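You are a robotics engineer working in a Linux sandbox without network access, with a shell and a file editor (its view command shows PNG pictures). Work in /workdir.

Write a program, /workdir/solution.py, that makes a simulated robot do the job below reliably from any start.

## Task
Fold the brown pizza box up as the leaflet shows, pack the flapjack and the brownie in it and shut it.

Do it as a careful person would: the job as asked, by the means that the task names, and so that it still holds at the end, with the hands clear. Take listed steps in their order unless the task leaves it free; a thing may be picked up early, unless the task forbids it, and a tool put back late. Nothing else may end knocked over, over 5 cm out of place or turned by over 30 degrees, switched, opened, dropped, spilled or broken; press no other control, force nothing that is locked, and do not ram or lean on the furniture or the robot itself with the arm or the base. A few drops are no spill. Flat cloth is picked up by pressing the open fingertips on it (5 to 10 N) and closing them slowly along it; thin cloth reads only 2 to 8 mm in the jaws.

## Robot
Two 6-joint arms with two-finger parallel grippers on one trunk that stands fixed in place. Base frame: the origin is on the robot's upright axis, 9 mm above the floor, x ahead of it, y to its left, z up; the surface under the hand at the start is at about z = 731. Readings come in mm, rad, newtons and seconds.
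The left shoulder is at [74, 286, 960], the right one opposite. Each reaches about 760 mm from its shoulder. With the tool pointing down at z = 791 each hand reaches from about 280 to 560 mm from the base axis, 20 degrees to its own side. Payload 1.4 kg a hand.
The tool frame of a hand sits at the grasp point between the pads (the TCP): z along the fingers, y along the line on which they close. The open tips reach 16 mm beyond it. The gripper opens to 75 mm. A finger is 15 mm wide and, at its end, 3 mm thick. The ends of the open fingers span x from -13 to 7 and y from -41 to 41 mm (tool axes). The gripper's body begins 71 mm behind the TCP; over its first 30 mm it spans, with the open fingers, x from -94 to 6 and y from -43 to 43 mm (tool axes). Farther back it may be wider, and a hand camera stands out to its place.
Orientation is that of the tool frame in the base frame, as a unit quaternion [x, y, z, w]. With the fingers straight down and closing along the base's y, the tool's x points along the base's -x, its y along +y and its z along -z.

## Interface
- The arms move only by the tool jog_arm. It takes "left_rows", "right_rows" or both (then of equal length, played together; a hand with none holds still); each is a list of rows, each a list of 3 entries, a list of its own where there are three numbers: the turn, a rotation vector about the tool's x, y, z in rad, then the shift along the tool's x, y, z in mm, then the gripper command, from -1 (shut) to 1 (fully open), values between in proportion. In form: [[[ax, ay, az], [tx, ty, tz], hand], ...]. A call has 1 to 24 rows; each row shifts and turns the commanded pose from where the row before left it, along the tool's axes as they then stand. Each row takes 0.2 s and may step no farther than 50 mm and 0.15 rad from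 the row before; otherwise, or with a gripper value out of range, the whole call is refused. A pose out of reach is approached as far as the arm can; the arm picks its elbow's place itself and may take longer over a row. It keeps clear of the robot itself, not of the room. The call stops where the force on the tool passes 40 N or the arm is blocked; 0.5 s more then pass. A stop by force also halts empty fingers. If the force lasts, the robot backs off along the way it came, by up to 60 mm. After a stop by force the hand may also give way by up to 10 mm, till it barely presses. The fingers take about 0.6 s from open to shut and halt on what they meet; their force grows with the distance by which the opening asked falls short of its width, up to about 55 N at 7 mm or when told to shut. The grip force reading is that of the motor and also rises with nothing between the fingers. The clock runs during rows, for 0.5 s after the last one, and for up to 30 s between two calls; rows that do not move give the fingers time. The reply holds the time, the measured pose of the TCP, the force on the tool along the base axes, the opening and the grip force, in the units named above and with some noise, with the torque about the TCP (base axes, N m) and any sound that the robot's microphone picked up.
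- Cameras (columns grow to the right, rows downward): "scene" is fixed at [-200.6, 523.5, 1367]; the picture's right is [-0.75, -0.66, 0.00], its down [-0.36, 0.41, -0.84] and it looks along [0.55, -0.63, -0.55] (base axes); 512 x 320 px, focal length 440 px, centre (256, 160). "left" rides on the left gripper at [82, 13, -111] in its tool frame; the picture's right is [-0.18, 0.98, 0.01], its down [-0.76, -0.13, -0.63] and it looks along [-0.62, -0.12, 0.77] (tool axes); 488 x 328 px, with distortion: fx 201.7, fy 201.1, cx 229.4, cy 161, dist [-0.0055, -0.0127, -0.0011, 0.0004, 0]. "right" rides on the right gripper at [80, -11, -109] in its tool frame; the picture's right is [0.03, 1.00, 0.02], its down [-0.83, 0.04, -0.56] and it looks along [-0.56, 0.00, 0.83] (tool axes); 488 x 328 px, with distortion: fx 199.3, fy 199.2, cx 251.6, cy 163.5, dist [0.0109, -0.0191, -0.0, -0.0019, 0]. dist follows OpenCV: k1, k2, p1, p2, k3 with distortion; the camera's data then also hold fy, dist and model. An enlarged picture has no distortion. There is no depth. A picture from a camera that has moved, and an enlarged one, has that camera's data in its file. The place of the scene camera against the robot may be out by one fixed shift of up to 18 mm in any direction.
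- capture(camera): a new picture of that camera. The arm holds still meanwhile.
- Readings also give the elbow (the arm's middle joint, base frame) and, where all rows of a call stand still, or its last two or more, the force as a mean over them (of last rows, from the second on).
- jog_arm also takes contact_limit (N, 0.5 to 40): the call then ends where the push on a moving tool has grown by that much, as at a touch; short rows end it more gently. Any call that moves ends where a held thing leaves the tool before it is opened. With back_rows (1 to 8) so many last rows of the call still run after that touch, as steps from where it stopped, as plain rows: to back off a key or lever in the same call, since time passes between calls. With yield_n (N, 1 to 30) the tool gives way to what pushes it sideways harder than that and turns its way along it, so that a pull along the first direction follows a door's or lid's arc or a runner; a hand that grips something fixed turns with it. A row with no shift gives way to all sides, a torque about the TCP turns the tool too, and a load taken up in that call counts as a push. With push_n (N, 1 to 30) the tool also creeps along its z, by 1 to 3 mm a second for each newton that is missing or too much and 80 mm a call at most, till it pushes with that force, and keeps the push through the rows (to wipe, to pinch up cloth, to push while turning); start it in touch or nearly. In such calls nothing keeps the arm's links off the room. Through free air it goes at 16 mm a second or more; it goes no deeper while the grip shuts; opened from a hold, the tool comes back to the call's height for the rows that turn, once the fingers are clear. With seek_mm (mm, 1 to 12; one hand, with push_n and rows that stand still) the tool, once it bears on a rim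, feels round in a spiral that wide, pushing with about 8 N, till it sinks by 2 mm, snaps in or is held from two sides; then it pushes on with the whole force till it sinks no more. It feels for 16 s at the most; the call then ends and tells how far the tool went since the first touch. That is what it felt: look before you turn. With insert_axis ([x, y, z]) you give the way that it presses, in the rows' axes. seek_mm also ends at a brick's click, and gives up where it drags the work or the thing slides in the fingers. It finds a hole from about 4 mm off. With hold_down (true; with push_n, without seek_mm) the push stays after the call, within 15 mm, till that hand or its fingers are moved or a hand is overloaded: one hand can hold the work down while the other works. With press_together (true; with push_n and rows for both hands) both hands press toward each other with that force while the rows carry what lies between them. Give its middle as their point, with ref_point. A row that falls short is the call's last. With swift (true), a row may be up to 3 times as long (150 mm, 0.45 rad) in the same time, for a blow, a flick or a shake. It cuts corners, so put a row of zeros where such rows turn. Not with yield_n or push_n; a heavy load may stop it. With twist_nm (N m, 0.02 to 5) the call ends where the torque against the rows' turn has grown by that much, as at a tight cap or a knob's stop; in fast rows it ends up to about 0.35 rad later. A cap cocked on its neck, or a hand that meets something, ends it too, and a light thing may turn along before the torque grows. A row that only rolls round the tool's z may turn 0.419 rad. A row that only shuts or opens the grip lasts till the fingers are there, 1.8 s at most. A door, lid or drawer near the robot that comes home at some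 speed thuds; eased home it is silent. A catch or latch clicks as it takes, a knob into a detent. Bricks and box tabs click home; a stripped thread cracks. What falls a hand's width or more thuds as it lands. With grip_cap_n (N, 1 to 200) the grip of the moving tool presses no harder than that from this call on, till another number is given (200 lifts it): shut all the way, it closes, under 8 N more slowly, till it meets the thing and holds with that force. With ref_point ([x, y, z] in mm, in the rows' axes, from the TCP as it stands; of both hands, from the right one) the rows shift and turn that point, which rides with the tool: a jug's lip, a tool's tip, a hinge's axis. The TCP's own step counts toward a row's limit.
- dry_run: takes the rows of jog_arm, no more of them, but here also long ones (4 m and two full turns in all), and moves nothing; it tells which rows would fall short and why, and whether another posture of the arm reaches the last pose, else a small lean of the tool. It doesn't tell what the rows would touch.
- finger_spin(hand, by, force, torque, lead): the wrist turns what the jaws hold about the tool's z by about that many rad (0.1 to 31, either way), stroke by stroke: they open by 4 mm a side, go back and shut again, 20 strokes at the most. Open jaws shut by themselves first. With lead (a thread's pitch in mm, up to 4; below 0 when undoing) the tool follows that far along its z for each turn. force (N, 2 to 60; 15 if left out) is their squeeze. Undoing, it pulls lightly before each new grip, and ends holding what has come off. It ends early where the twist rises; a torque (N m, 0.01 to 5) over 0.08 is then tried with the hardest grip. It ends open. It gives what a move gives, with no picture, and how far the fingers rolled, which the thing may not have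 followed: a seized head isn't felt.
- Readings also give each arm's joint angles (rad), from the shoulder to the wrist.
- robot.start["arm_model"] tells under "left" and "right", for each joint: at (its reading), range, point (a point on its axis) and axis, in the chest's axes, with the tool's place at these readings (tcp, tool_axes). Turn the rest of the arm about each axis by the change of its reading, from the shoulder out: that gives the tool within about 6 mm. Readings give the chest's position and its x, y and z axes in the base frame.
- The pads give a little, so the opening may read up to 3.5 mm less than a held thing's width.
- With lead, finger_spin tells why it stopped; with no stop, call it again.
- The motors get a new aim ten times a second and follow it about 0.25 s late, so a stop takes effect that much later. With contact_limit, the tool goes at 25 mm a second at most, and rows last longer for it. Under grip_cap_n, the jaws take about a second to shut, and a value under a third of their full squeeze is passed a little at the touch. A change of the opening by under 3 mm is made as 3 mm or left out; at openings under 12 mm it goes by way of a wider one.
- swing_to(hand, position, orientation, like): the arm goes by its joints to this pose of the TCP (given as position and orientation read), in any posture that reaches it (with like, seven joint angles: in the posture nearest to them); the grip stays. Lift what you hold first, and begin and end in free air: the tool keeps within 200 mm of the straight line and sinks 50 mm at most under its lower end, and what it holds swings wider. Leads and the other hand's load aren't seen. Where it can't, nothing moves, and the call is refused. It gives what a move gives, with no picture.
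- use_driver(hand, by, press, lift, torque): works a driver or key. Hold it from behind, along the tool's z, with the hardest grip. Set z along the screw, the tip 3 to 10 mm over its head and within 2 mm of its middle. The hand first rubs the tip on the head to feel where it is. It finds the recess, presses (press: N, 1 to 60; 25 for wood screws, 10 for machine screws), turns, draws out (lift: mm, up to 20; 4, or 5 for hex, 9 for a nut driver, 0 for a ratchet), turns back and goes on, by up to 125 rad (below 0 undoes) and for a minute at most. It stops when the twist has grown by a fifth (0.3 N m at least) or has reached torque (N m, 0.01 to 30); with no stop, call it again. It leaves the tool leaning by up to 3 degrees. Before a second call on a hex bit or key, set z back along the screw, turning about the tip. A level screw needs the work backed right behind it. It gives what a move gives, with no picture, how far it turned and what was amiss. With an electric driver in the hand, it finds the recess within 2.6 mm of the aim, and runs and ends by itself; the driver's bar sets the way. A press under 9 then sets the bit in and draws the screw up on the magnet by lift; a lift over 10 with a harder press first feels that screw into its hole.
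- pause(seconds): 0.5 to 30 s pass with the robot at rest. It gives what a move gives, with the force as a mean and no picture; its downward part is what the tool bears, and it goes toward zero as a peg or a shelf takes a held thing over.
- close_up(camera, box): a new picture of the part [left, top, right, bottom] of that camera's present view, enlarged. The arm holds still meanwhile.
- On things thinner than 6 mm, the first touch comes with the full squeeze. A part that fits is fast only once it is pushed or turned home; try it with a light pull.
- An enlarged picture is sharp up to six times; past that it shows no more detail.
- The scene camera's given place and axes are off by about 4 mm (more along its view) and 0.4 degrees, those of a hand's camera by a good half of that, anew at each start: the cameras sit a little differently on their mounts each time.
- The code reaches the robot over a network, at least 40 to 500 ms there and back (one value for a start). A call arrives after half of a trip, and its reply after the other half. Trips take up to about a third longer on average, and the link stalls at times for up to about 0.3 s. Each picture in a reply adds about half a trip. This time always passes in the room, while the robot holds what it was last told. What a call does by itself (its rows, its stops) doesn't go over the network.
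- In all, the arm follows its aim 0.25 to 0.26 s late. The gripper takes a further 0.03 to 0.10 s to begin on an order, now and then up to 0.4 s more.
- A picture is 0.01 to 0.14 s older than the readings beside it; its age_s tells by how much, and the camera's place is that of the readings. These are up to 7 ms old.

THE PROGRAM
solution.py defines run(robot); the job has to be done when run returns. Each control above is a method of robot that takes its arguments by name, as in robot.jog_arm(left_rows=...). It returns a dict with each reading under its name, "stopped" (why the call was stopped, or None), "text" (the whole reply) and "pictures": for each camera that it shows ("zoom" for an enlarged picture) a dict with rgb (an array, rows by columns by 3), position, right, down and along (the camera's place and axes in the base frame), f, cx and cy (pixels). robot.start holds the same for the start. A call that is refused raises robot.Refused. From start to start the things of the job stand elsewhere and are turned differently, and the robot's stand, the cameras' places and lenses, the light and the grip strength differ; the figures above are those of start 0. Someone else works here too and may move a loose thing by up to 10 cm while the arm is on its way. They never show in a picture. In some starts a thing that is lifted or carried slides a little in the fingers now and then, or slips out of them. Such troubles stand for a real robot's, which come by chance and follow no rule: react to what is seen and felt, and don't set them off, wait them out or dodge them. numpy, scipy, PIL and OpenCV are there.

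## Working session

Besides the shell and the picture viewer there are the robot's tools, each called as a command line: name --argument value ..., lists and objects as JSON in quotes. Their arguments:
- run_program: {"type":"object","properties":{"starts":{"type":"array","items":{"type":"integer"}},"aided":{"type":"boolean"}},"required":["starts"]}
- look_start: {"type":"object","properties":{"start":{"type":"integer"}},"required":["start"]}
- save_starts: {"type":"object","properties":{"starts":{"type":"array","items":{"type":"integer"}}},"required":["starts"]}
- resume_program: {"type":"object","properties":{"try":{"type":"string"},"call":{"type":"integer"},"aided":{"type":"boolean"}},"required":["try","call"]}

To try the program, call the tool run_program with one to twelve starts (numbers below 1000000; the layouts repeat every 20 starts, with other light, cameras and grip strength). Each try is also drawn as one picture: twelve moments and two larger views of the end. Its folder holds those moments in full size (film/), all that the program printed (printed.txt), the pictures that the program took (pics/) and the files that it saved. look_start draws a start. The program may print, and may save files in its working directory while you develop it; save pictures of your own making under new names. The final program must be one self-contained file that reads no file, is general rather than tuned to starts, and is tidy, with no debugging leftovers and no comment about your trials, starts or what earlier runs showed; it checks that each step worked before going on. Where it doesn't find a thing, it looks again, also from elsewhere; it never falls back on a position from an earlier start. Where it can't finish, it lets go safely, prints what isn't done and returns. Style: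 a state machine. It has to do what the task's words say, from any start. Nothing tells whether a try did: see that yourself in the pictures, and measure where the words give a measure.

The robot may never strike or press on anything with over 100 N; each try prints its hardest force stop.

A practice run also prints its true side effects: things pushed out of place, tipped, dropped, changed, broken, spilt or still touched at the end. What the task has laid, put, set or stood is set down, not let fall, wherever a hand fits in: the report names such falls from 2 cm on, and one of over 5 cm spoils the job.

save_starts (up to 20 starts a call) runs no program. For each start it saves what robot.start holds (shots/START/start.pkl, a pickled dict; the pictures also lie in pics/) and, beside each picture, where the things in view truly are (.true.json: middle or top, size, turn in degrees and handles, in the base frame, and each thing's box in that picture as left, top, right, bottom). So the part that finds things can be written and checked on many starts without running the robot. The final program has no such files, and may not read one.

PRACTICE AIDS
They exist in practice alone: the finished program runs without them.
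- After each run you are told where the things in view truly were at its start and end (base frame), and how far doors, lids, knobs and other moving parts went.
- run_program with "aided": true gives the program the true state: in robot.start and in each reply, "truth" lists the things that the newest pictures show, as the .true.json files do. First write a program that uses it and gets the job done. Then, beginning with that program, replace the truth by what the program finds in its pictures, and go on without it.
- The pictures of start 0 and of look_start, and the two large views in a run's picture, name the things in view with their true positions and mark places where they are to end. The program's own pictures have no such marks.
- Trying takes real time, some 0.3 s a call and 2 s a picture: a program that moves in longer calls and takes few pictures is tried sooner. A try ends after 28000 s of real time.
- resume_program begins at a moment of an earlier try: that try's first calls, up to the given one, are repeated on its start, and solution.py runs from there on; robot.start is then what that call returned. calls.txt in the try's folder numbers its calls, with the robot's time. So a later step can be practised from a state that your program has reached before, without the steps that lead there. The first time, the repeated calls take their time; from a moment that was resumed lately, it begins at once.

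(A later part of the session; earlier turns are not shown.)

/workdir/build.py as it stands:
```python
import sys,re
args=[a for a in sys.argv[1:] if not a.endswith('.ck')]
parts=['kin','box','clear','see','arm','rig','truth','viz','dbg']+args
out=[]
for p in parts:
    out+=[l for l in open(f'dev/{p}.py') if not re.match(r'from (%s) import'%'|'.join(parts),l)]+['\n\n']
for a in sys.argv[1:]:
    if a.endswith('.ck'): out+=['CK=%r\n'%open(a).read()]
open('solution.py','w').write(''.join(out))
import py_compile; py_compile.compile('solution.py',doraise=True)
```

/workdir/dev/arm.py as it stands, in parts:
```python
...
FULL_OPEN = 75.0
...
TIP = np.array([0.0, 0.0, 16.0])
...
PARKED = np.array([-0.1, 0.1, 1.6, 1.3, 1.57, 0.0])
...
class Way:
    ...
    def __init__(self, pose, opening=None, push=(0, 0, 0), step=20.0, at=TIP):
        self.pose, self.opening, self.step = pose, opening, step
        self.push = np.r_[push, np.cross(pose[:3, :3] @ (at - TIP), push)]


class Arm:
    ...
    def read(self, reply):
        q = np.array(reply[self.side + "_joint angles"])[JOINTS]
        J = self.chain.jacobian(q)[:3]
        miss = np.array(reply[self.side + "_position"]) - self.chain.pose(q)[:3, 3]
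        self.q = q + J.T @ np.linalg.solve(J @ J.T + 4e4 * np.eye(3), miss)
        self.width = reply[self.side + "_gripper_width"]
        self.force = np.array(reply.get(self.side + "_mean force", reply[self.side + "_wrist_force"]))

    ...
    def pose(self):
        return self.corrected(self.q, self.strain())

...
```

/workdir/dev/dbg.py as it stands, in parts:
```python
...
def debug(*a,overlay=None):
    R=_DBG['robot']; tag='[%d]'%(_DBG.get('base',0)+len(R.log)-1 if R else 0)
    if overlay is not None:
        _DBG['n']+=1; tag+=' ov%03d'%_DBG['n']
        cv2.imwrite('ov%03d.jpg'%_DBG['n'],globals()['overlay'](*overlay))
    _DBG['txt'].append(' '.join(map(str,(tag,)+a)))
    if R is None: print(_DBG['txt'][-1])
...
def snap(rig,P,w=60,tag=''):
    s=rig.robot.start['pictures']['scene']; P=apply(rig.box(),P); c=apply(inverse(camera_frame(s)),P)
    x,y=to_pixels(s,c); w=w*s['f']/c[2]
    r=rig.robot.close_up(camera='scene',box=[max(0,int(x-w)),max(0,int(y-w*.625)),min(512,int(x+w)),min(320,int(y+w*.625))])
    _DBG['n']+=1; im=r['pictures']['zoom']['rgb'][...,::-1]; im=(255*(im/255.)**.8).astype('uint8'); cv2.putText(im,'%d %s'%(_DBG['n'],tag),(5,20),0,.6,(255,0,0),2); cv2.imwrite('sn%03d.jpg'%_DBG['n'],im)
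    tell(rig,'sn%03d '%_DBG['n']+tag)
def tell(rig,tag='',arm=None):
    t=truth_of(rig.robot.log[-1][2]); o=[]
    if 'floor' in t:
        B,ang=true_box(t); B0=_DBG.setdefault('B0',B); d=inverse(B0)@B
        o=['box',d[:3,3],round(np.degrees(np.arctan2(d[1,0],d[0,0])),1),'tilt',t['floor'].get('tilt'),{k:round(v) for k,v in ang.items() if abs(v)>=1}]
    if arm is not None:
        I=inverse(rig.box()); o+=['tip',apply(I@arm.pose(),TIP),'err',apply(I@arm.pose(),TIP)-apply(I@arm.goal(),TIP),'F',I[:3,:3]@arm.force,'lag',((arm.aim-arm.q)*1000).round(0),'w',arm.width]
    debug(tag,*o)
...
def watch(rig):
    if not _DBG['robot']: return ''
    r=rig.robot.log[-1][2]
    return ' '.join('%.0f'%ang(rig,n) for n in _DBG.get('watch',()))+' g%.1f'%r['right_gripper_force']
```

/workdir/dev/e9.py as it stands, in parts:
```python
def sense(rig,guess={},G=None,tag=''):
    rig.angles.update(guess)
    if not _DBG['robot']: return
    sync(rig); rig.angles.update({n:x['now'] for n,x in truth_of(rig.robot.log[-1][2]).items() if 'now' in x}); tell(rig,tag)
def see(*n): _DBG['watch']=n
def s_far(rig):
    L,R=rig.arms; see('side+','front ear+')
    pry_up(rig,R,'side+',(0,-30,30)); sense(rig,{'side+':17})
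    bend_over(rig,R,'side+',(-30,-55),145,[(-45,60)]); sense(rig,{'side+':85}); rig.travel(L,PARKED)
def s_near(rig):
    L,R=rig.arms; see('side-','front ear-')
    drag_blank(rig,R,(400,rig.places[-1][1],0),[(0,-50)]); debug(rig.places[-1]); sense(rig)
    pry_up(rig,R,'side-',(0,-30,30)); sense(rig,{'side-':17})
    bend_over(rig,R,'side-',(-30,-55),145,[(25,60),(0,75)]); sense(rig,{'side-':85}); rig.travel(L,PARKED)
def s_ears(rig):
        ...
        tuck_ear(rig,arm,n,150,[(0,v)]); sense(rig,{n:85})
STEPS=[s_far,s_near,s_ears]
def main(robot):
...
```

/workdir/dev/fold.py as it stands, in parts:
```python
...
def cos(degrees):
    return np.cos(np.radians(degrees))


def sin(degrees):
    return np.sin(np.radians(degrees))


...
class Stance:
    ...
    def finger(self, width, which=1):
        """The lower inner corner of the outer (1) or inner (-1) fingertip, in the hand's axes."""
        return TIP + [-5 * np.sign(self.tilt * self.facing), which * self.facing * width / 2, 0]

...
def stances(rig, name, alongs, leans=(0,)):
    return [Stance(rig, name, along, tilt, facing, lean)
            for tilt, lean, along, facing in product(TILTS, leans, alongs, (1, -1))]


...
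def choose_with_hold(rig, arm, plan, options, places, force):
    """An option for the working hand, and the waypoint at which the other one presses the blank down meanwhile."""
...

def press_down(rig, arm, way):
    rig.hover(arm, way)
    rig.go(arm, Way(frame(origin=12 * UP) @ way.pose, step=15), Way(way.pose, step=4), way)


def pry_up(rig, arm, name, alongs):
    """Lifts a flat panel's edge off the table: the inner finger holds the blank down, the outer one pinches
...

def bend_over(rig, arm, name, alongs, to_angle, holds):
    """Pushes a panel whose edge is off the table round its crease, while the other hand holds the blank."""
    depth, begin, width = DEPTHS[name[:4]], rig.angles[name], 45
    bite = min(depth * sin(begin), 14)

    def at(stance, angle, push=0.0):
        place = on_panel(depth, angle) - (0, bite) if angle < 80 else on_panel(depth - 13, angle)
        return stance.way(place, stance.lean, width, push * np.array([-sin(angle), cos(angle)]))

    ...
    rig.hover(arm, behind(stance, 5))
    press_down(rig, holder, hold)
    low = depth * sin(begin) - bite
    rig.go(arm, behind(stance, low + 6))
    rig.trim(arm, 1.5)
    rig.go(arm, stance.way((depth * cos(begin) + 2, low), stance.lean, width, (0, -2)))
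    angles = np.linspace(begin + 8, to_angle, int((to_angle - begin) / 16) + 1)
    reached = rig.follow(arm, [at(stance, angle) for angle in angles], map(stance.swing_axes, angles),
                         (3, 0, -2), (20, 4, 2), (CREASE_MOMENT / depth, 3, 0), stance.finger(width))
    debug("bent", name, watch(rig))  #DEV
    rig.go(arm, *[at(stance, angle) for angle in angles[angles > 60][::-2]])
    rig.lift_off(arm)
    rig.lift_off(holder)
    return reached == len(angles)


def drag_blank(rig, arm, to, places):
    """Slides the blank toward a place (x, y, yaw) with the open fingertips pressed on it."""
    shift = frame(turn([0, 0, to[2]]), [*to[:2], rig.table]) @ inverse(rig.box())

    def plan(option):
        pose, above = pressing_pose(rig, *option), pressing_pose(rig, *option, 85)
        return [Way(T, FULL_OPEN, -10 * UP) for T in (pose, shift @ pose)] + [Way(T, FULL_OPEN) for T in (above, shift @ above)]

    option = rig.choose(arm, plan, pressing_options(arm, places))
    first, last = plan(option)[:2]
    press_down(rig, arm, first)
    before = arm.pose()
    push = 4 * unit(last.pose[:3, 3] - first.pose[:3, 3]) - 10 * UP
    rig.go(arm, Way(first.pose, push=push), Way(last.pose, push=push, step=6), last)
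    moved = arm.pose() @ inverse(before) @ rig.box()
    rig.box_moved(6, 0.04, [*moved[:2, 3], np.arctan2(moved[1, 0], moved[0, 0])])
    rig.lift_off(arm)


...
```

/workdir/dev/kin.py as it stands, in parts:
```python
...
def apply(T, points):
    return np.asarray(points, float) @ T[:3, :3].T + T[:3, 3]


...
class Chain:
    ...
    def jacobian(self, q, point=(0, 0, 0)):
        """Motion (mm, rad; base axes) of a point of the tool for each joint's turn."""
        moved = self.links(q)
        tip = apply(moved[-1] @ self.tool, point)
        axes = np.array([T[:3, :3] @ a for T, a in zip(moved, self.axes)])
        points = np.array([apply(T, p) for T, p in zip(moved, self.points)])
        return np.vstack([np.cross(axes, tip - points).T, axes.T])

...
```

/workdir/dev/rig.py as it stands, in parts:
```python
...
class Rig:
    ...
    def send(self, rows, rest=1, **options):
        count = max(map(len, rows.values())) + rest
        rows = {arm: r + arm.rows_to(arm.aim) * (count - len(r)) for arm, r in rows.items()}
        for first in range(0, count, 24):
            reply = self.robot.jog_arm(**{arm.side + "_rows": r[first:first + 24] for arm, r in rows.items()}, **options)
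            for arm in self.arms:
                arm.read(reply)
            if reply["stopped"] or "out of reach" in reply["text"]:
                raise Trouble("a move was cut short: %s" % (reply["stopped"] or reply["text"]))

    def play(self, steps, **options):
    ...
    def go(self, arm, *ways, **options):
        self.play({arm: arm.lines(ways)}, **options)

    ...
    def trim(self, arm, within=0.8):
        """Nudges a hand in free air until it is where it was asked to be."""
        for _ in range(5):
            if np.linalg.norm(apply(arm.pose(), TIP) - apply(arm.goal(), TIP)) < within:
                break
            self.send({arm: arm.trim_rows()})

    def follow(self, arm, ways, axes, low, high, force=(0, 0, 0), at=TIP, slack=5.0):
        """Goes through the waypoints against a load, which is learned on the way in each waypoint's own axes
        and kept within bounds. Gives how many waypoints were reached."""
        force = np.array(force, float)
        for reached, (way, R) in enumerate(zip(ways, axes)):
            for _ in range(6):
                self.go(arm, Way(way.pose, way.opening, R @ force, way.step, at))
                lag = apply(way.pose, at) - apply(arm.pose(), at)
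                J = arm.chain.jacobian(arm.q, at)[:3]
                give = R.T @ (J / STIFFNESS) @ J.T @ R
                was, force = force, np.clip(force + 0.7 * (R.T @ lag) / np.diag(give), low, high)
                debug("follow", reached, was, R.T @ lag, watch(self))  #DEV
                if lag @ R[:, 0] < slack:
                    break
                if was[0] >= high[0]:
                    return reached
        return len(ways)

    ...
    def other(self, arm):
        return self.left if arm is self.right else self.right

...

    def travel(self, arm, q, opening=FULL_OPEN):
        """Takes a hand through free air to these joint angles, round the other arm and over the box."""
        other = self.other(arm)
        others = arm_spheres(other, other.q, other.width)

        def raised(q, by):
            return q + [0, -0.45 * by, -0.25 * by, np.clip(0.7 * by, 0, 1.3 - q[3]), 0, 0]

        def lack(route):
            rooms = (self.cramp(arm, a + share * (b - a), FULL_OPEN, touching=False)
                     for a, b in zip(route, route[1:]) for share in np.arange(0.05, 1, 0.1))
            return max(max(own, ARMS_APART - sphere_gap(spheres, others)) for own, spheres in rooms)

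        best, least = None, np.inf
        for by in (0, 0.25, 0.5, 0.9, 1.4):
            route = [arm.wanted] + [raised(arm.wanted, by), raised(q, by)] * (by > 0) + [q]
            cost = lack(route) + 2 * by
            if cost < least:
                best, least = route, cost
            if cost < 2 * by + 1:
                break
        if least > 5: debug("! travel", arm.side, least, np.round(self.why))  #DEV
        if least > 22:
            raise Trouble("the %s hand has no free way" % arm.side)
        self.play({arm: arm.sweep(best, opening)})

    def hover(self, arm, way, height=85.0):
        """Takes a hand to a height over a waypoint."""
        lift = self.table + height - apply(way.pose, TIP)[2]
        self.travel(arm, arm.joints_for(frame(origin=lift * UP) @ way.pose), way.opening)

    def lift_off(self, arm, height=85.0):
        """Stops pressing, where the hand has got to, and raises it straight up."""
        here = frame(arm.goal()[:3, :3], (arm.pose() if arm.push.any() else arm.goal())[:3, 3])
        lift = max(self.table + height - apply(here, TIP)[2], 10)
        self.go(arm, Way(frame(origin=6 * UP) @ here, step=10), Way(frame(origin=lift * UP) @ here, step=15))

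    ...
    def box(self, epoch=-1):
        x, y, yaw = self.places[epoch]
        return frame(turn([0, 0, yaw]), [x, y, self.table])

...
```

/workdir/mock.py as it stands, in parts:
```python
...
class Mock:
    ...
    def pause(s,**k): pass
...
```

```bash
cd /workdir && python3 build.py fold e9 runs/019_start9/cal.ck && python3 mock.py 9 | tail -30; cat dev/see.py
```

```text
[0] ! choose right ('side+', 0, 0, -1, 0) 0.0
[0] ! choose right (('side+', -55, 0, 1, 12), ((-45, 60), 65, 0, -1)) 0.3 47 29
[0] ! choose right ((0, -50), -90, 0, 1) 1.9
close: hands 407 trunk 146 margin 0.12 ['try: STEPS[i](rig)']
[0] ! choose right ('side-', 0, 0, 1, 0) 0.0
[0] ! choose right (('side-', -55, 0, -1, 12), ((25, 60), 65, 15, 1)) 0.6 54 33
[0] ! choose right ((-135, 0), ((0, 55), 65, 15, 1)) 1.1 17 16
[0] ! choose right ((150, 0), ((0, 55), 65, 15, 1)) 0.7 21 16
[0] ! choose left ((30, 15), ((0, -55), -40, 0, 1)) 1.8 4 31
[0] ! choose left ((210, 0), ((0, -55), -40, 0, 1)) 0.4 18 31
9 ok 204.60000000000002 s
from box import *  #DEV
from scipy import ndimage

PIECE = 18.0


def box_lines():
    """Short pieces of all lines of the card: (panel, kind, end, end, outward direction)."""
    lines = []
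    for name, (parent, point, way, outline) in PANELS.items():
        corners = np.array(outline, float)
        spin = np.sign(cv2.contourArea(corners.astype(np.float32), True))
        hinges = [(n, np.array(p[1]), np.array(p[2])) for n, p in PANELS.items() if name in (n, p[0]) and p[0]]
        for a, b in zip(corners, np.roll(corners, -1, 0)):
            out = unit([b[1] - a[1], a[0] - b[0]]) * spin
            on = [n for n, p, d in hinges if abs((a - p) @ d) < 0.1 and abs((b - p) @ d) < 0.1]
            if on == [name]:
                lines.append((name, "crease", a, b, out))
            elif not on:
                lines.append((name, "edge", a, b, out))
    for s in (1, -1):
        lines.append(("floor", "slot", np.array([29.0 * s, 84.8]), np.array([66.0 * s, 84.8]), np.array([0, 1.0])))
    pieces = []
    for name, kind, a, b, out in lines:
        count = int(np.linalg.norm(b - a) / PIECE + 0.45)
        stops = np.linspace(a, b, count + 1)
        pieces += [(name, kind, p, q, out) for p, q in zip(stops[:-1], stops[1:])]
    return pieces


LINES = box_lines()


def hidden(points, eye, frames):
    """Which points of the box have a panel between them and the eye."""
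    covered = np.zeros(len(points), bool)
    for name, T in frames.items():
        back = inverse(T)
        local, origin = apply(back, points), apply(back, eye)
        face = CARD if origin[2] > CARD / 2 else 0.0
        behind = (local[:, 2] - face) * np.sign(origin[2] - face) < -0.3
        outline = np.array(PANELS[name][3], np.float32)
        for i in np.flatnonzero(behind & ~covered):
            hit = origin + (local[i] - origin) * (face - origin[2]) / (local[i, 2] - origin[2])
            covered[i] = cv2.pointPolygonTest(outline, (float(hit[0]), float(hit[1])), True) > 0.2
    return covered


def visible_lines(angles, eye):
    """The pieces that an eye (in the box's axes) should see: panel, dark line or not, and ends on the blank."""
    frames = panel_frames(angles)
    eyes = {name: apply(inverse(T), eye) for name, T in frames.items()}
    found, middles = [], []
    for name, kind, a, b, out in LINES:
        view = unit(eyes[name] - [*(a + b) / 2, CARD / 2])
        height, dark = (CARD if view[2] > 0 else 0.0), True
        if kind == "crease":
            bent = angles.get(name, 0.0)
            if bent > 25:
                height, dark = CARD / 2, False
        elif kind == "edge":
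            u, v = (a + b) / 2
            cut = 86 < abs(u) < 91 and FLOOR_V < abs(v) < 141 and abs(out[0]) > 0.9
            flat = abs(angles.get("side+" if u > 0 else "side-", 0)) + abs(angles.get("front" if v > 0 else "back", 0)) < 8
            if cut and flat:
                if "ear" not in name:
                    continue
                a, b = a + 1.4 * out, b + 1.4 * out
            elif view[:2] @ out > 0.25:
                height = CARD / 2
            else:
                dark = False
        found.append((name, dark, np.array([[*a, height], [*b, height]])))
        middle = apply(frames[name], [*(a + b) / 2, height])
        middles.append(middle + unit(eye - middle) * (5.0 if kind == "crease" else 0.5))
    covered = hidden(np.array(middles), eye, frames)
    return [piece for piece, gone in zip(found, covered) if not gone]


def prepare(picture):
    """Adds a logarithmic colour picture and a mask of what is neither gripper nor border."""
    rgb = picture["rgb"].astype(np.float32)
    smooth = cv2.GaussianBlur(rgb, (0, 0), 1.0)
    level = np.percentile(smooth[..., 0], 75)
    warmth = (smooth[..., 0] - smooth[..., 2]) / (smooth[..., 0] + 12)
    grey = (smooth[..., 0] < 0.16 * level) | ((smooth[..., 0] < 0.5 * level) & (warmth < 0.2))
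    grey = cv2.morphologyEx(grey.astype(np.uint8), cv2.MORPH_OPEN, np.ones((5, 5)))
    picture["free"] = 1.0 - cv2.dilate(grey, np.ones((9, 9))).astype(np.float32)
    picture["log"] = np.log(rgb + 12)
    return picture


def line_responses(picture, ends, dark, widths, reach):
    """For each piece, how much the picture looks like its line at each sideways offset (half pixels)."""
    along = ends[:, 1] - ends[:, 0]
    normal = unit(along[:, ::-1] * [1, -1])
    pad = 16
    offsets = np.arange(-2 * reach - pad, 2 * reach + pad + 1) / 2
    shares = np.linspace(0.08, 0.92, 12)
    grid = (ends[:, None, None, 0] + shares[None, :, None, None] * along[:, None, None]
            + offsets[None, None, :, None] * normal[:, None, None]).astype(np.float32)
    flat = grid.reshape(-1, len(offsets), 2)
    strips = cv2.remap(picture["log"], flat, None, cv2.INTER_LINEAR, borderMode=cv2.BORDER_REPLICATE)
    profiles = strips.reshape(len(ends), len(shares), -1, 3).mean(1)
    free = cv2.remap(picture["free"], flat, None, cv2.INTER_NEAREST).reshape(len(ends), len(shares), -1).mean(1) > 0.9
    responses = np.zeros(free.shape)
    for i, profile in enumerate(profiles):
        sigma = np.clip(0.9 * widths[i], 1.8, 7.0)
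        ridge = ndimage.gaussian_filter1d(profile.mean(1) - profile.mean(), sigma, order=2) * sigma ** 2 * 2.5
        if dark[i]:
            strength = np.maximum(ridge, 0)
        else:
            slope = ndimage.gaussian_filter1d(profile, 2.0, axis=0, order=1) * 5.0
            grey = slope.mean(1)
            strength = np.sqrt(grey ** 2 + 4 * ((slope - grey[:, None]) ** 2).sum(1))
        peaks = (strength >= np.roll(strength, 1)) & (strength > np.roll(strength, -1)) & free[i]
        near = ndimage.maximum_filter1d(strength * free[i], 17)
        responses[i] = peaks * strength ** 2 / (strength ** 2 + 0.05 ** 2) * strength / (near + 1e-6)
    return responses[:, pad:-pad], free[:, pad:-pad], normal


def fit_lines(picture, pieces, place, prior, start=None, spread=None, rounds=3):
    """Fits parameters so that the pieces, put before the camera by place(parameters), lie on the picture's lines.

    The parameters are 0 with covariance prior beforehand. Gives them with their covariance and each piece's match.
    """
    rng = np.random.default_rng(0)
    count = len(prior)
    x = np.zeros(count) if start is None else start.copy()
    weight = np.linalg.inv(prior)
    spread = prior if spread is None else spread
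    steps = 0.02 * np.sqrt(np.diag(prior))
    match, seen = np.zeros(len(pieces)), np.zeros(len(pieces), bool)
    size = picture["rgb"].shape[1::-1]
    for _ in range(rounds):
        points = place(x)
        ends = to_pixels(picture, points)
        middle = ends.mean(1)
        use = ((points[..., 2].min(1) > 40) & (np.linalg.norm(ends[:, 1] - ends[:, 0], axis=1) > 3)
               & (middle > -10).all(1) & (middle < np.add(size, 10)).all(1))
        if use.sum() < 6:
            return x, prior, match * 0, seen
        ends, middle = ends[use], middle[use]
        shifts = np.stack([(to_pixels(picture, place(x + d)[use]).mean(1) - middle) / d.sum()
                           for d in np.diag(steps)], -1)
        normal = unit((ends[:, 1] - ends[:, 0])[:, ::-1] * [1, -1])
        A = np.einsum("ni,nij->nj", normal, shifts)
        scatter = np.sqrt(np.einsum("ni,ij,nj->n", A, spread, A))
        reach = int(np.clip(3 * np.percentile(scatter, 90), 8, 90))
        scale = picture["f"] / points[use].mean(1)[:, 2]
        dark = np.array([piece[1] for piece in pieces])[use]
        peaks, free, _ = line_responses(picture, ends, dark, CARD * scale, reach)
        rows = np.arange(len(A))
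        noise = np.hypot(0.5, 0.6 * scale)
        shift, cover = np.zeros(count), spread
        while True:
            blur = max(np.median(np.sqrt(np.einsum("ni,ij,nj->n", A, cover, A))) / 4, np.median(noise))
            lags = np.arange(-int(5 * blur), int(5 * blur) + 1) / 2
            ridge = np.exp(ndimage.grey_dilation(np.log(peaks + 1e-3), structure=[-0.5 * (lags / blur) ** 2]))
            ridge = np.where(free, ridge, np.maximum(ridge, 0.15))
            tries = rng.multivariate_normal(shift, cover, 3000)
            columns = np.clip(np.rint(2 * (tries @ A.T + reach)).astype(int), 0, 4 * reach)
            score = ridge[rows, columns].sum(1) - 0.25 * np.einsum("ki,ij,kj->k", tries + x, weight, tries + x)
            best = tries[np.argsort(score)[-60:]]
            shift, cover = best[-15:].mean(0), 0.6 * np.cov(best.T).reshape(count, count) + 0.15 * cover
            if blur <= np.median(noise):
                break
        offsets = np.arange(-2 * reach, 2 * reach + 1) / 2
        for slack in (3.0, 2.5, 2.0, 1.5, 1.5):
            likely = peaks * np.exp(-0.5 * ((offsets - (A @ shift)[:, None]) / (slack * noise[:, None])) ** 2)
            strength = likely.max(1)
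            W = A.T * strength / (2 * noise ** 2)
            covariance = np.linalg.inv(W @ A + weight)
            shift = covariance @ (W @ offsets[likely.argmax(1)] - weight @ x)
        x = x + shift
        spread = 0.12 * spread + 6 * covariance
        match[:], seen[:] = 0, False
        match[use] = strength
        seen[use] = free[rows, np.clip(np.rint(2 * (A @ shift + reach)).astype(int), 0, 4 * reach)]
    return x, covariance, match, seen
```

resume_program --try "019_start9" --call 29 --aided true

```text
start 9: the program ran to its end; ended at 329 s after 102 calls; force stops 0; side effects: none; picture: runs/028_start9/film.png
truly, at the start (base frame, mm): brown pizza box middle [367.0, -165.0, 742.0], turned 173.0 degrees; flapjack middle [423.0, 169.0, 761.0], turned 75.0 degrees; brown pizza box inside top [367.0, -167.0, 744.0], turned 173.0 degrees; brownie middle [338.0, 215.0, 761.0], turned -106.0 degrees; brown pizza box right side middle [257.0, -151.0, 742.0], turned to 0.0 degrees (shut 90.0, open 0.0); brown pizza box right front ear middle [272.0, -35.0, 742.0], turned to -0.0 degrees (shut 90.0, open 0.0); brown pizza box front wall middle [382.0, -50.0, 742.0], turned to -0.0 degrees (shut 90.0, open 0.0); brown pizza box right back ear middle [243.0, -265.0, 742.0], turned to 0.0 degrees (shut 90.0, open 0.0); brown pizza box back wall middle [353.0, -280.0, 742.0], turned to -0.0 degrees (shut 90.0, open 0.0); brown pizza box wall top middle [385.0, -23.0, 742.0], turned to -0.0 degrees (shut 90.0, open 0.0); brown pizza box inner wall middle [388.0, 4.0, 742.0], turned to 0.0 degrees (shut 90.0, open 0.0); brown pizza box left side middle [477.0, -179.0, 742.0], turned to 0.0 degrees (shut 90.0, open 0.0); brown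 pizza box left front ear middle [492.0, -62.0, 742.0], turned to -0.0 degrees (shut 90.0, open 0.0); brown pizza box left back ear middle [462.0, -293.0, 742.0], turned to 0.0 degrees (shut 90.0, open 0.0); brown pizza box right lid wing middle [239.0, -380.0, 742.0], turned to 0.0 degrees (shut 90.0, open 0.0); brown pizza box lid middle [339.0, -389.0, 742.0], turned to 0.0 degrees (shut 90.0, open 0.0)
truly, at the end (base frame, mm): brown pizza box middle [400.0, -166.0, 743.0], turned 175.0 degrees; flapjack middle [423.0, 169.0, 761.0], turned 75.0 degrees; brown pizza box inside top [400.0, -168.0, 744.0], turned 175.0 degrees; brownie middle [338.0, 215.0, 761.0], turned -106.0 degrees; brown pizza box front wall middle [409.0, -51.0, 743.0], turned to 0.1 degrees (shut 90.0, open 0.0); brown pizza box wall top middle [411.0, -23.0, 743.0], turned to -0.0 degrees (shut 90.0, open 0.0); brown pizza box right front ear middle [314.0, -42.0, 765.0], turned to -0.8 degrees (shut 90.0, open 0.0); brown pizza box right side middle [305.0, -159.0, 765.0], turned to 69.5 degrees (shut 90.0, open 0.0); brown pizza box left front ear middle [505.0, -57.0, 764.0], turned to -1.4 degrees (shut 90.0, open 0.0); brown pizza box left side middle [495.0, -174.0, 765.0], turned to 67.2 degrees (shut 90.0, open 0.0); brown pizza box inner wall middle [413.0, 3.0, 743.0], turned to -0.0 degrees (shut 90.0, open 0.0); brown pizza box left back ear middle [464.0, -261.0, 775.0], turned to 87.4 degrees (shut 90.0, open 0.0); brown pizza box right back ear middle [323.0, -254.0, 774.0], turned to 77.9 degrees (shut 90.0, open 0.0); brown pizza box back wall middle [391.0, -282.0, 743.0], turned to 0.0 degrees (shut 90.0, open 0.0); yellow t-shirt middle [621.0, -60.0, 773.0], its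 own corners (two of the hem, then the upper outer ends) [[542.0, -67.0, 742.0], [613.0, -56.0, 742.0], [673.0, -156.0, 742.0], [563.0, 15.0, 742.0]], the middle of its top edge [705.0, -79.0, 746.0], 21% lying open; brown pizza box lid middle [382.0, -392.0, 742.0], turned to -0.0 degrees (shut 90.0, open 0.0)
truly, parts that move: brown pizza box right side turns from 90 (shut) to 0 (open) degrees: 0 at the start, 0 to 138.7 on the way, 69.5 at the end; brown pizza box right front ear turns from 90 (shut) to 0 (open) degrees: -0 at the start, -7.7 to -0 on the way, -0.8 at the end; brown pizza box front wall turns from 90 (shut) to 0 (open) degrees: -0 at the start, -0 to 0.2 on the way, 0.1 at the end; brown pizza box right back ear turns from 90 (shut) to 0 (open) degrees: 0 at the start, -7.7 to 141.2 on the way, 77.9 at the end; brown pizza box back wall turns from 90 (shut) to 0 (open) degrees: -0 at the start, -0.4 to 0.1 on the way, 0 at the end; brown pizza box wall top turns from 90 (shut) to 0 (open) degrees: -0 at the start, -0 to -0 on the way, -0 at the end; brown pizza box inner wall turns from 90 (shut) to 0 (open) degrees: 0 at the start, 0 to 0 on the way, -0 at the end; brown pizza box left side turns from 90 (shut) to 0 (open) degrees: 0 at the start, 0 to 135.4 on the way, 67.2 at the end
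```

```bash
cd /workdir && grep -v ' look \|lens' $(ls -d runs/*|tail -1)/debug.txt | tr -s ' ' | cut -c1-260
```

```text
[30] sn001 box [-0.1 0. 0. ] -0.1 tilt 0 {}
[30] box [-0.1 0. 0. ] -0.1 tilt 0 {}
[30] ! choose right ('side+', 0, 0, -1, 0) 0.0
[39] pry side+ 69.2
[41] box [-2.7 0.8 0.8] 0.4 tilt 0 {'side+': 18}
[41] ! choose right (('side+', -55, 0, 1, 12), ((-45, 60), 65, 0, -1)) 0.3 47 30
[54] follow 0 [4.2 3. 0. ] [-1.3 -4.2 -0.8] 22 0 g2.0
[55] follow 1 [ 3.9 2.7 -0.1] [ 1.1 -3.9 -0.8] 35 0 g2.5
[56] follow 2 [ 4. 2.3 -0.2] [ 5. -3.6 -1.1] 46 0 g2.9
[57] follow 2 [ 4.6 1.8 -0.3] [ 3.7 -3. -1.3] 47 0 g2.7
[58] follow 3 [ 5. 1.4 -0.5] [ 1.4 -0.9 -1.5] 67 0 g2.6
[59] follow 4 [ 5.1 1.2 -0.7] [ 3.4 -2.1 -1.5] 80 0 g2.3
[60] follow 5 [ 5.4 0.6 -0.9] [ 2.6 -1.1 -1.3] 100 0 g1.7
[61] follow 6 [ 5.6 0.3 -1.1] [-5.7 0.4 -1.4] 134 -0 g1.8
[62] follow 7 [ 5. 0.4 -1.3] [ 4.4 -0.1 -1.2] 135 -2 g1.0
[62] bent side+ 135 -2 g1.0
[65] box [-3.5 0.5 0.7] -0.0 tilt 0 {'side+': 75, 'back ear+': -1, 'front ear+': -1}
[68] sn002 box [-3.5 0.5 0.6] -0.0 tilt 0 {'side+': 75, 'back ear+': -1, 'front ear+': -1}
[68] checkpoint s_far call 68
[68] ! choose right ((0, -50), -90, 0, -1) 0.0
[73] [ 401. -162.9 -0. ]
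[73] box [27.1 4.2 0.6] 1.2 tilt 0 {'side+': 75, 'back ear+': -1, 'front ear+': -1}
[73] ! choose right ('side-', 0, 0, 1, 0) 0.0
[82] pry side- 67.8
[84] box [29.1 3.3 0.7] 1.2 tilt 0 {'side-': 18, 'side+': 75, 'front ear+': -1, 'back ear+': -1}
[84] ! choose right (('side-', -55, -10, -1, 12), ((0, 75), 115, 15, -1)) 1.2 48 29
[92] follow 0 [4.2 3. 0. ] [-3.8 -0. -1.5] 24 0 g2.6
[93] follow 1 [ 3.6 3. -0.3] [ 0.5 0.8 -1.3] 37 0 g2.3
[94] follow 2 [ 3.7 3.2 -0.5] [ 6.6 0.7 -0.8] 46 0 g2.9
[95] follow 2 [ 4.2 3.5 -0.7] [ 4.6 0.5 -0.2] 48 0 g2.4
[96] follow 3 [ 4.5 3.7 -0.7] [15.6 -2.8 0.6] 51 0 g3.2
[97] follow 3 [ 5.6 1.8 -0.6] [10.8 -1.4 0.7] 56 0 g3.4
[98] follow 3 [ 6.4 0.8 -0.5] [10.4 -1.4 0.5] 56 0 g3.4
[99] follow 3 [ 7.1 0. -0.4] [ 2. -0.6 -0.6] 67 0 g2.4
[100] follow 4 [ 7.3 0. -0.5] [-5.6 0.1 -0.8] 96 0 g2.4
[101] follow 5 [ 6.8 0. -0.6] [-4.7 1. -0.5] 112 0 g1.9
[102] follow 6 [ 6.3 0.2 -0.7] [-4.7 1.9 -0.4] 130 0 g1.2
[103] follow 7 [ 5.5 0.4 -0.8] [1.3 1.6 0. ] 139 -8 g0.8
[103] bent side- 139 -8 g0.8
[106] box [32.4 2.9 0.6] 2.5 tilt 0 {'side-': 76, 'front ear+': -1, 'side+': 75, 'back ear+': -1}
[108] sn003 box [32.4 2.9 0.6] 2.5 tilt 0 {'side-': 76, 'side+': 75, 'back ear+': -1, 'front ear+': -1}
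[108] checkpoint s_near call 108
[109] ! choose right ((-135, 0), ((0, 55), 65, 15, 1)) 1.1 17 14
[116] ear back ear+ 162 72 g0.6
[119] box [32.6 2.9 0.5] 2.5 tilt 0 {'back ear+': 87, 'side+': 67, 'side-': 76, 'front ear+': -1}
[120] ! choose right ((150, 0), ((0, 55), 65, 15, 1)) 0.7 21 14
[126] ear back ear- 141 70 g0.0
[129] box [32.5 2.8 0.8] 2.6 tilt 0 {'back ear-': 78, 'side-': 70, 'front ear+': -1, 'side+': 67, 'back ear+': 87}
[130] ! choose left None 15.0 0 30
[130] ! the hands have no room to work together
[131] sn004 box [32.5 2.8 0.8] 2.6 tilt 0 {'side-': 70, 'front ear+': -1, 'side+': 67, 'back ear+': 87, 'back ear-': 78}
```

View /workdir/runs/028_start9/film.png

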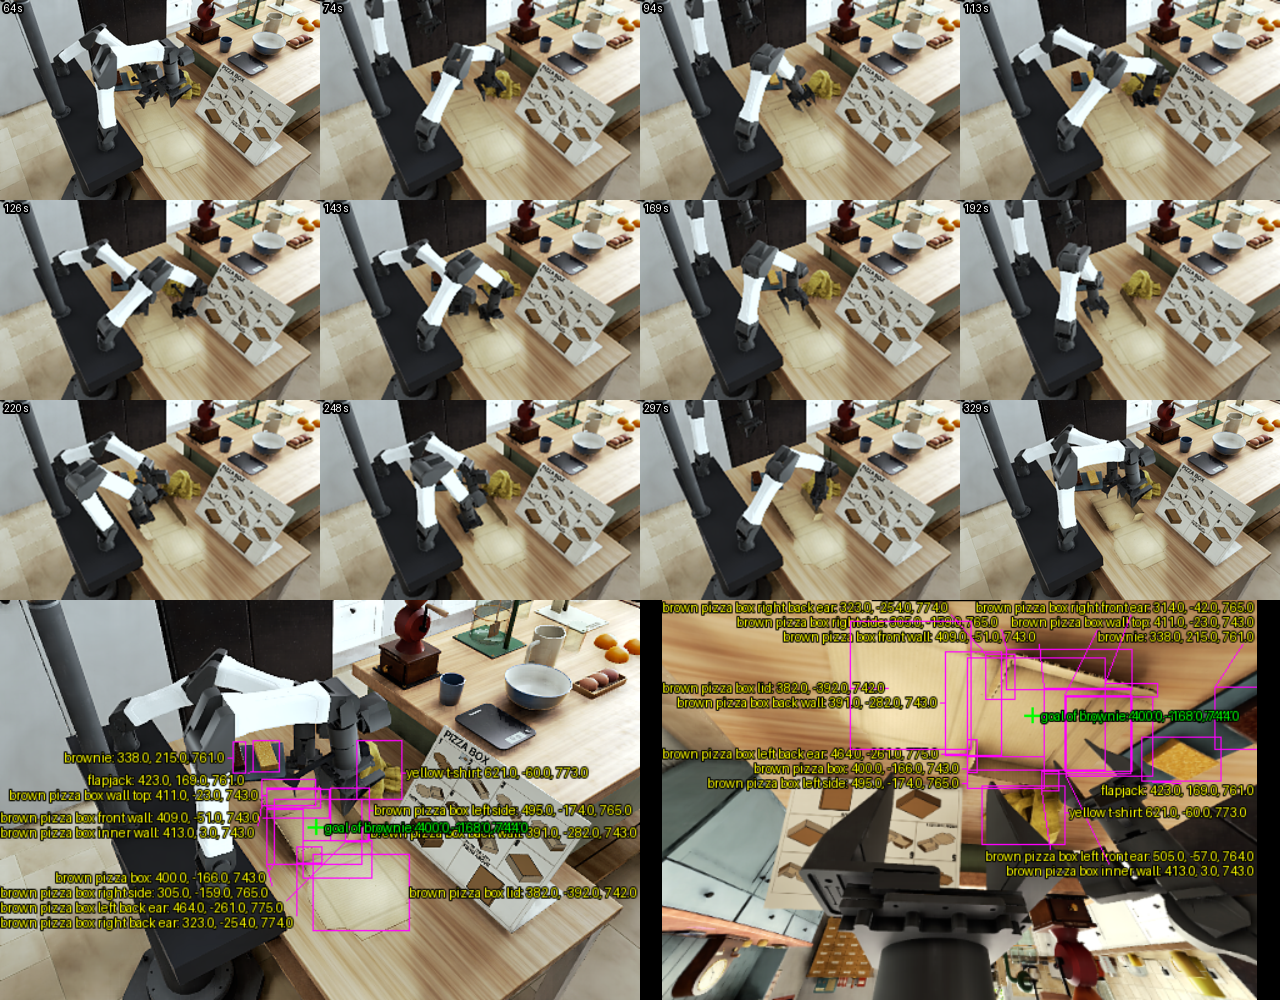

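```bash
cd /workdir
cat mock.py; python3 - <<'E'
import re
p='/workdir/dev/arm.py'; s=open(p).read()
s=s.replace("self.pose, self.opening, self.step = pose, opening, step","self.pose, self.opening, self.step, self.at = pose, opening, step, at")
open(p,'w').write(s)
p='/workdir/dev/rig.py'; s=open(p).read()
s=s.replace("force=(0, 0, 0), at=TIP, slack=5.0):","force=(0, 0, 0), slack=5.0):")
s=s.replace("""R @ force, way.step, at))
                lag = apply(way.pose, at) - apply(arm.pose(), at)
                J = arm.chain.jacobian(arm.q, at)[:3]""","""R @ force, way.step, way.at))
                lag = apply(way.pose, way.at) - apply(arm.pose(), way.at)
                J = arm.chain.jacobian(arm.q, way.at)[:3]""")
s=s.replace("""                arm.read(reply)
            if reply["stopped"]""","""                arm.read(reply)
            if 'sound' in reply['text'] or 'click' in reply['text']: debug('! sound', [l for l in reply['text'].split('\\n') if 'sound' in l or 'click' in l])  #DEV
            if reply["stopped"]""")
open(p,'w').write(s)
p='/workdir/dev/fold.py'; s=open(p).read()
s=s.replace(", 3, 0), stance.finger(width))",", 3, 0))")
s=s.replace("def bend_over(rig, arm, name, alongs, to_angle, holds):","def bend_over(rig, arm, name, alongs, to_angle, holds, dwell=0):")
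s=s.replace("""    debug("bent", name, watch(rig))  #DEV
""","""    debug("bent", name, watch(rig))  #DEV
    if dwell: rig.robot.pause(seconds=dwell)  #DEV
""")
s+='''

def polar(radius, angle):
    return radius * np.array([cos(angle), sin(angle)])


def roll_front(rig, arm, holds):
    """Raises the front wall with the back of the inner finger, rolls the inner wall over the ears, and pinches
    both walls together so that the tabs go into their slots."""
    lean, ridge = 25, np.array([-3, 51])
    rising, rolling = np.arange(14, 100, 14), np.arange(125, 201, 15)

    def raising(stance, angle):
        return stance.way(polar(100, angle) - polar(12, max(90 - lean, angle + 13)), lean, 1, which=-1)

    def rolled(stance, angle):
        place = ridge + polar(35, angle)
        return stance.way(place, lean, (3 - place[0]) / cos(lean), which=-1)

    def pinching(stance):
        return [stance.way((2.5, 27), 15, 36, (0, -6), step=3), stance.way((2.5, 21), 5, 28, (-3, -5), step=3),
                stance.way((2, 18), 0, 18, (-4, -2), step=3)]

    def before(stance, height):
        return stance.way((108, height), lean, 1, which=-1, step=12)

    def plan(stance):
        return [before(stance, 85), before(stance, 3), raising(stance, 70), rolled(stance, 170), pinching(stance)[-1]]

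    holder = rig.other(arm)
    stance, hold = choose_with_hold(rig, arm, plan, stances(rig, "front", (0,)), holds, 16)
    rig.hover(arm, before(stance, 3))
    press_down(rig, holder, hold)
    rig.go(arm, before(stance, 8), grip_cap_n=200)
    rig.trim(arm, 1.5)
    rig.go(arm, stance.way((101, 1), lean, 1, (0, -2), -1))
    ways = [raising(stance, angle) for angle in rising] + [rolled(stance, angle) for angle in rolling]
    reached = rig.follow(arm, ways, map(stance.swing_axes, [*rising, *rolling]), (1.5, -2, -2), (20, 3, 2), (2, 2, 0))
    snap(rig, (0, 70, 30), 150)  #DEV
    for way in pinching(stance):
        rig.go(arm, way)
        tell(rig, 'pinch', arm)  #DEV
    rig.go(arm, stance.way((1.5, 18), 0, 10, (-2, -2), opening=0), rest=6, grip_cap_n=30)
    tell(rig, 'pinched', arm); snap(rig, (0, 70, 30), 150)  #DEV
    rig.go(arm, stance.way((8, 20), 0, 24), rest=3)
    rig.lift_off(arm)
    rig.lift_off(holder)
'''
open(p,'w').write(s)
p='/workdir/dev/e9.py'; s=open(p).read()
s=s.replace("""    L,R=rig.arms
    for arm,e,v""","""    L,R=rig.arms
    drag_blank(rig,R,(340,-150,0),[(0,-30)]); sense(rig)
    for arm,e,v""")
s=s.replace("STEPS=[s_far,s_near,s_ears]","""def s_pryfront(rig):
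    L,R=rig.arms; rig.travel(R,PARKED)
    pry_up(rig,L,'inner',(0,)); sense(rig,{'inner':6,'top':6})
def s_front(rig):
    L,R=rig.arms; see('front','top','inner','side+','side-','front ear+','front ear-')
    roll_front(rig,L,[(0,-50)]); sense(rig,{'front':90,'top':90,'inner':90,'side+':88,'side-':88,'front ear+':90,'front ear-':90})
STEPS=[s_far,s_near,s_ears,s_pryfront,s_front]""").replace("{'side+':85}","{'side+':70}").replace("{'side-':85}","{'side-':70}")
open(p,'w').write(s)
E
python3 build.py fold e9 runs/028_start9/s_near.ck && python3 mock.py 9 | tail -30
```

```text
import sys,pickle,json,runpy,traceback,numpy as np
G=runpy.run_path('solution.py'); g=G['main'].__globals__
class Mock:
    class Refused(Exception): pass
    def __init__(s,i):
        s.start=pickle.load(open(f'shots/{i}/start.pkl','rb')); t={}
        for c in ('scene','right','left'): t.update({x['name']:x for x in json.load(open(f'shots/{i}/pics/000_{c}.true.json'))['things']})
        s.start['truth']=list(t.values()); s.log=[('start',{},s.start)]
    def pause(s,**k): pass
N=[0]
def send(self,rows,rest=1,**o):
    N[0]+=max(map(len,rows.values()))+rest
    S=[g['arm_spheres'](a,a.wanted,a.opening) for a in self.arms]; d=(g['sphere_gap'](*S),min(map(g['trunk_gap'],S)))
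    d+=(min(a.chain.margin(a.aim) for a in self.arms),)
    if d[0]<12 or d[1]<24 or d[2]<.12: print('close: hands %.0f trunk %.0f margin %.2f'%d,[f.line[:40] for f in traceback.extract_stack() if f.name=='main'])
    for a in self.arms: a.q=a.wanted.copy(); a.width=a.opening
R=g['Rig']; R.send=send; R.look=lambda *a,**k:1; R.zoom=lambda *a,**k:0; R.find_fingertips=lambda *a:True; R.reset=R.trim=lambda *a,**k:0
g['load']=g['snap']=g['tell']=lambda *a,**k:0
D=g['debug']; g['debug']=lambda *a,**k:D(*a) if isinstance(a[0],list) or str(a[0]).startswith('!') else 0
g['ang']=lambda *a:40
for i in sys.argv[1:]:
    N[0]=0
    try: g['main'](Mock(int(i))); print(i,'ok',N[0]*.2,'s')
    except g['Trouble'] as e: print(i,e,[f.line[:150] for f in traceback.extract_tb(e.__traceback__)[1:3]])
[0] ! choose right ((0, -30), -90, 0, -1) 0.0
[0] ! choose right ((180, 0), ((0, 55), 40, 0, 1)) 0.9 17 26
[0] ! choose right ((120, 25), ((0, 55), 65, 0, -1)) 3.0 10 26
[0] ! choose left ((30, 0), ((0, -55), -90, 30, 1)) 0.9 13 31
[0] ! choose left ((240, 25), ((0, -55), -90, 0, 1)) 6.6 7 31
close: hands 34 trunk 81 margin 0.09 ['try: STEPS[i](rig)']
[0] ! choose left ('inner', 0, -10, 1, 0) 9.9
[0] ! choose left (('front', 0, 0, 1, 0), ((0, -50), -65, 0, 1)) 0.2 4 30
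9 ok 156.4 s
```

```bash
cd /workdir && sed -i "s/L,R=rig.arms; rig.travel(R,PARKED)/L,R=rig.arms; rig.travel(L,PARKED)/; s/pry_up(rig,L,'inner'/pry_up(rig,R,'inner'/; s/(340,-150,0)/(355,-150,0)/" dev/e9.py && python3 build.py fold e9 runs/028_start9/s_near.ck && python3 mock.py 9 | tail -30
```

```text
[0] ! choose right ((0, -30), -90, 0, 1) 1.8
[0] ! choose right ((180, 0), ((0, 55), 40, 0, 1)) 0.9 17 27
[0] ! choose right ((120, 15), ((0, 55), 40, 0, 1)) 1.3 12 27
[0] ! choose left ((30, 15), ((0, -55), -65, 15, 1)) 1.3 11 31
[0] ! choose left ((240, 25), ((0, -55), -90, 0, 1)) 2.2 10 31
[0] ! choose right ('inner', 0, 0, 1, 0) 0.0
[0] ! choose left (('front', 0, 0, 1, 0), ((0, -50), -65, 0, 1)) 0.2 6 29
[0] ! travel left 44.33564244622515 [-90. -93. -66. -67.]
[0] ! the left hand has no free way
9 ok 123.80000000000001 s
```

```bash
cd /workdir && python3 - <<'E'
p='/workdir/dev/rig.py'; s=open(p).read()
s=s.replace('''def travel(self, arm, q, opening=FULL_OPEN):
        """Takes a hand through free air to these joint angles, round the other arm and over the box."""''','''def travel(self, arm, q, opening=FULL_OPEN, first=False):
        """Takes a hand through free air to these joint angles, over the box and round the other arm,
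        which is parked if this one goes first and finds it in the way."""''')
s=s.replace('''        if least > 5: debug("! travel"''','''        if first and least > 4 and not np.allclose(other.wanted, PARKED):
            self.travel(other, PARKED)
            return self.travel(arm, q, opening)
        if least > 5: debug("! travel"''')
s=s.replace("def hover(self, arm, way, height=85.0):","def hover(self, arm, way, height=85.0, first=True):")
s=s.replace("@ way.pose), way.opening)","@ way.pose), way.opening, first)")
open(p,'w').write(s)
p='/workdir/dev/fold.py'; s=open(p).read()
s=s.replace("""def press_down(rig, arm, way):
    rig.hover(arm, way)""","""def press_down(rig, arm, way, first=False):
    rig.hover(arm, way, first=first)""").replace("press_down(rig, arm, first)\n","press_down(rig, arm, first, True)\n")
open(p,'w').write(s)
E
python3 build.py fold e9 runs/028_start9/s_near.ck && python3 mock.py 9 | tail -30
```

```text
[0] ! choose right ((0, -30), -90, 0, 1) 1.8
[0] ! choose right ((180, 0), ((0, 55), 40, 0, 1)) 0.9 17 27
[0] ! choose right ((120, 15), ((0, 55), 40, 0, 1)) 1.3 12 27
[0] ! choose left ((30, 15), ((0, -55), -65, 15, 1)) 1.3 11 31
[0] ! choose left ((240, 25), ((0, -55), -90, 0, 1)) 2.2 10 31
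[0] ! choose right ('inner', 0, 0, 1, 0) 0.0
[0] ! choose left (('front', 0, 0, 1, 0), ((0, -50), -65, 0, 1)) 0.2 6 29
9 ok 159.20000000000002 s
```

resume_program --try "028_start9" --call 108 --aided true

```text
start 9: the program ran to its end; ended at 286 s after 10 calls; force stops 1, the hardest at 40 N; side effects: bake box is still touched; picture: runs/029_start9/film.png
truly, at the start (base frame, mm): brown pizza box middle [367.0, -165.0, 742.0], turned 173.0 degrees; flapjack middle [423.0, 169.0, 761.0], turned 75.0 degrees; brown pizza box inside top [367.0, -167.0, 744.0], turned 173.0 degrees; brownie middle [338.0, 215.0, 761.0], turned -106.0 degrees; brown pizza box right side middle [257.0, -151.0, 742.0], turned to 0.0 degrees (shut 90.0, open 0.0); brown pizza box right front ear middle [272.0, -35.0, 742.0], turned to -0.0 degrees (shut 90.0, open 0.0); brown pizza box front wall middle [382.0, -50.0, 742.0], turned to -0.0 degrees (shut 90.0, open 0.0); brown pizza box right back ear middle [243.0, -265.0, 742.0], turned to 0.0 degrees (shut 90.0, open 0.0); brown pizza box back wall middle [353.0, -280.0, 742.0], turned to -0.0 degrees (shut 90.0, open 0.0); brown pizza box wall top middle [385.0, -23.0, 742.0], turned to -0.0 degrees (shut 90.0, open 0.0); brown pizza box inner wall middle [388.0, 4.0, 742.0], turned to 0.0 degrees (shut 90.0, open 0.0); brown pizza box left side middle [477.0, -179.0, 742.0], turned to 0.0 degrees (shut 90.0, open 0.0); brown pizza box left front ear middle [492.0, -62.0, 742.0], turned to -0.0 degrees (shut 90.0, open 0.0); brown pizza box left back ear middle [462.0, -293.0, 742.0], turned to 0.0 degrees (shut 90.0, open 0.0); brown pizza box right lid wing middle [239.0, -380.0, 742.0], turned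 to 0.0 degrees (shut 90.0, open 0.0); brown pizza box lid middle [339.0, -389.0, 742.0], turned to 0.0 degrees (shut 90.0, open 0.0)
truly, at the end (base frame, mm): brown pizza box middle [366.0, -153.0, 742.0], turned 178.0 degrees; flapjack middle [423.0, 169.0, 761.0], turned 75.0 degrees; brown pizza box inside top [366.0, -154.0, 744.0], turned 178.0 degrees; brownie middle [338.0, 215.0, 761.0], turned -106.0 degrees; brown pizza box front wall middle [369.0, -37.0, 743.0], turned to 0.1 degrees (shut 90.0, open 0.0); brown pizza box left back ear middle [456.0, -270.0, 765.0], turned to -1.2 degrees (shut 90.0, open 0.0); brown pizza box wall top middle [370.0, -10.0, 743.0], turned to -0.0 degrees (shut 90.0, open 0.0); brown pizza box left side middle [459.0, -155.0, 766.0], turned to 74.8 degrees (shut 90.0, open 0.0); brown pizza box left front ear middle [463.0, -38.0, 766.0], turned to -1.2 degrees (shut 90.0, open 0.0); brown pizza box right side middle [274.0, -150.0, 766.0], turned to 75.6 degrees (shut 90.0, open 0.0); brown pizza box right front ear middle [276.0, -33.0, 766.0], turned to -0.8 degrees (shut 90.0, open 0.0); brown pizza box inner wall middle [371.0, 17.0, 743.0], turned to -0.0 degrees (shut 90.0, open 0.0); brown pizza box left lid wing middle [461.0, -385.0, 743.0], turned to 0.0 degrees (shut 90.0, open 0.0); brown pizza box back wall middle [363.0, -268.0, 742.0], turned to 0.0 degrees (shut 90.0, open 0.0); brown pizza box lid middle [360.0, -379.0, 742.0], turned to -0.0 degrees (shut 90.0, open 0.0); brown pizza box right back ear middle [270.0, -265.0, 766.0], turned to -0.8 degrees (shut 90.0, open 0.0)
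truly, parts that move: brown pizza box right side turns from 90 (shut) to 0 (open) degrees: 0 at the start, 0 to 138.7 on the way, 75.6 at the end; brown pizza box right front ear turns from 90 (shut) to 0 (open) degrees: -0 at the start, -7.7 to -0 on the way, -0.8 at the end; brown pizza box front wall turns from 90 (shut) to 0 (open) degrees: -0 at the start, -0 to 0.2 on the way, 0.1 at the end; brown pizza box right back ear turns from 90 (shut) to 0 (open) degrees: 0 at the start, -7.7 to 0 on the way, -0.8 at the end; brown pizza box back wall turns from 90 (shut) to 0 (open) degrees: -0 at the start, -0.4 to 0.1 on the way, 0 at the end; brown pizza box wall top turns from 90 (shut) to 0 (open) degrees: -0 at the start, -0 to -0 on the way, -0 at the end; brown pizza box inner wall turns from 90 (shut) to 0 (open) degrees: 0 at the start, 0 to 0 on the way, -0 at the end; brown pizza box left side turns from 90 (shut) to 0 (open) degrees: 0 at the start, 0 to 135.4 on the way, 74.8 at the end
```

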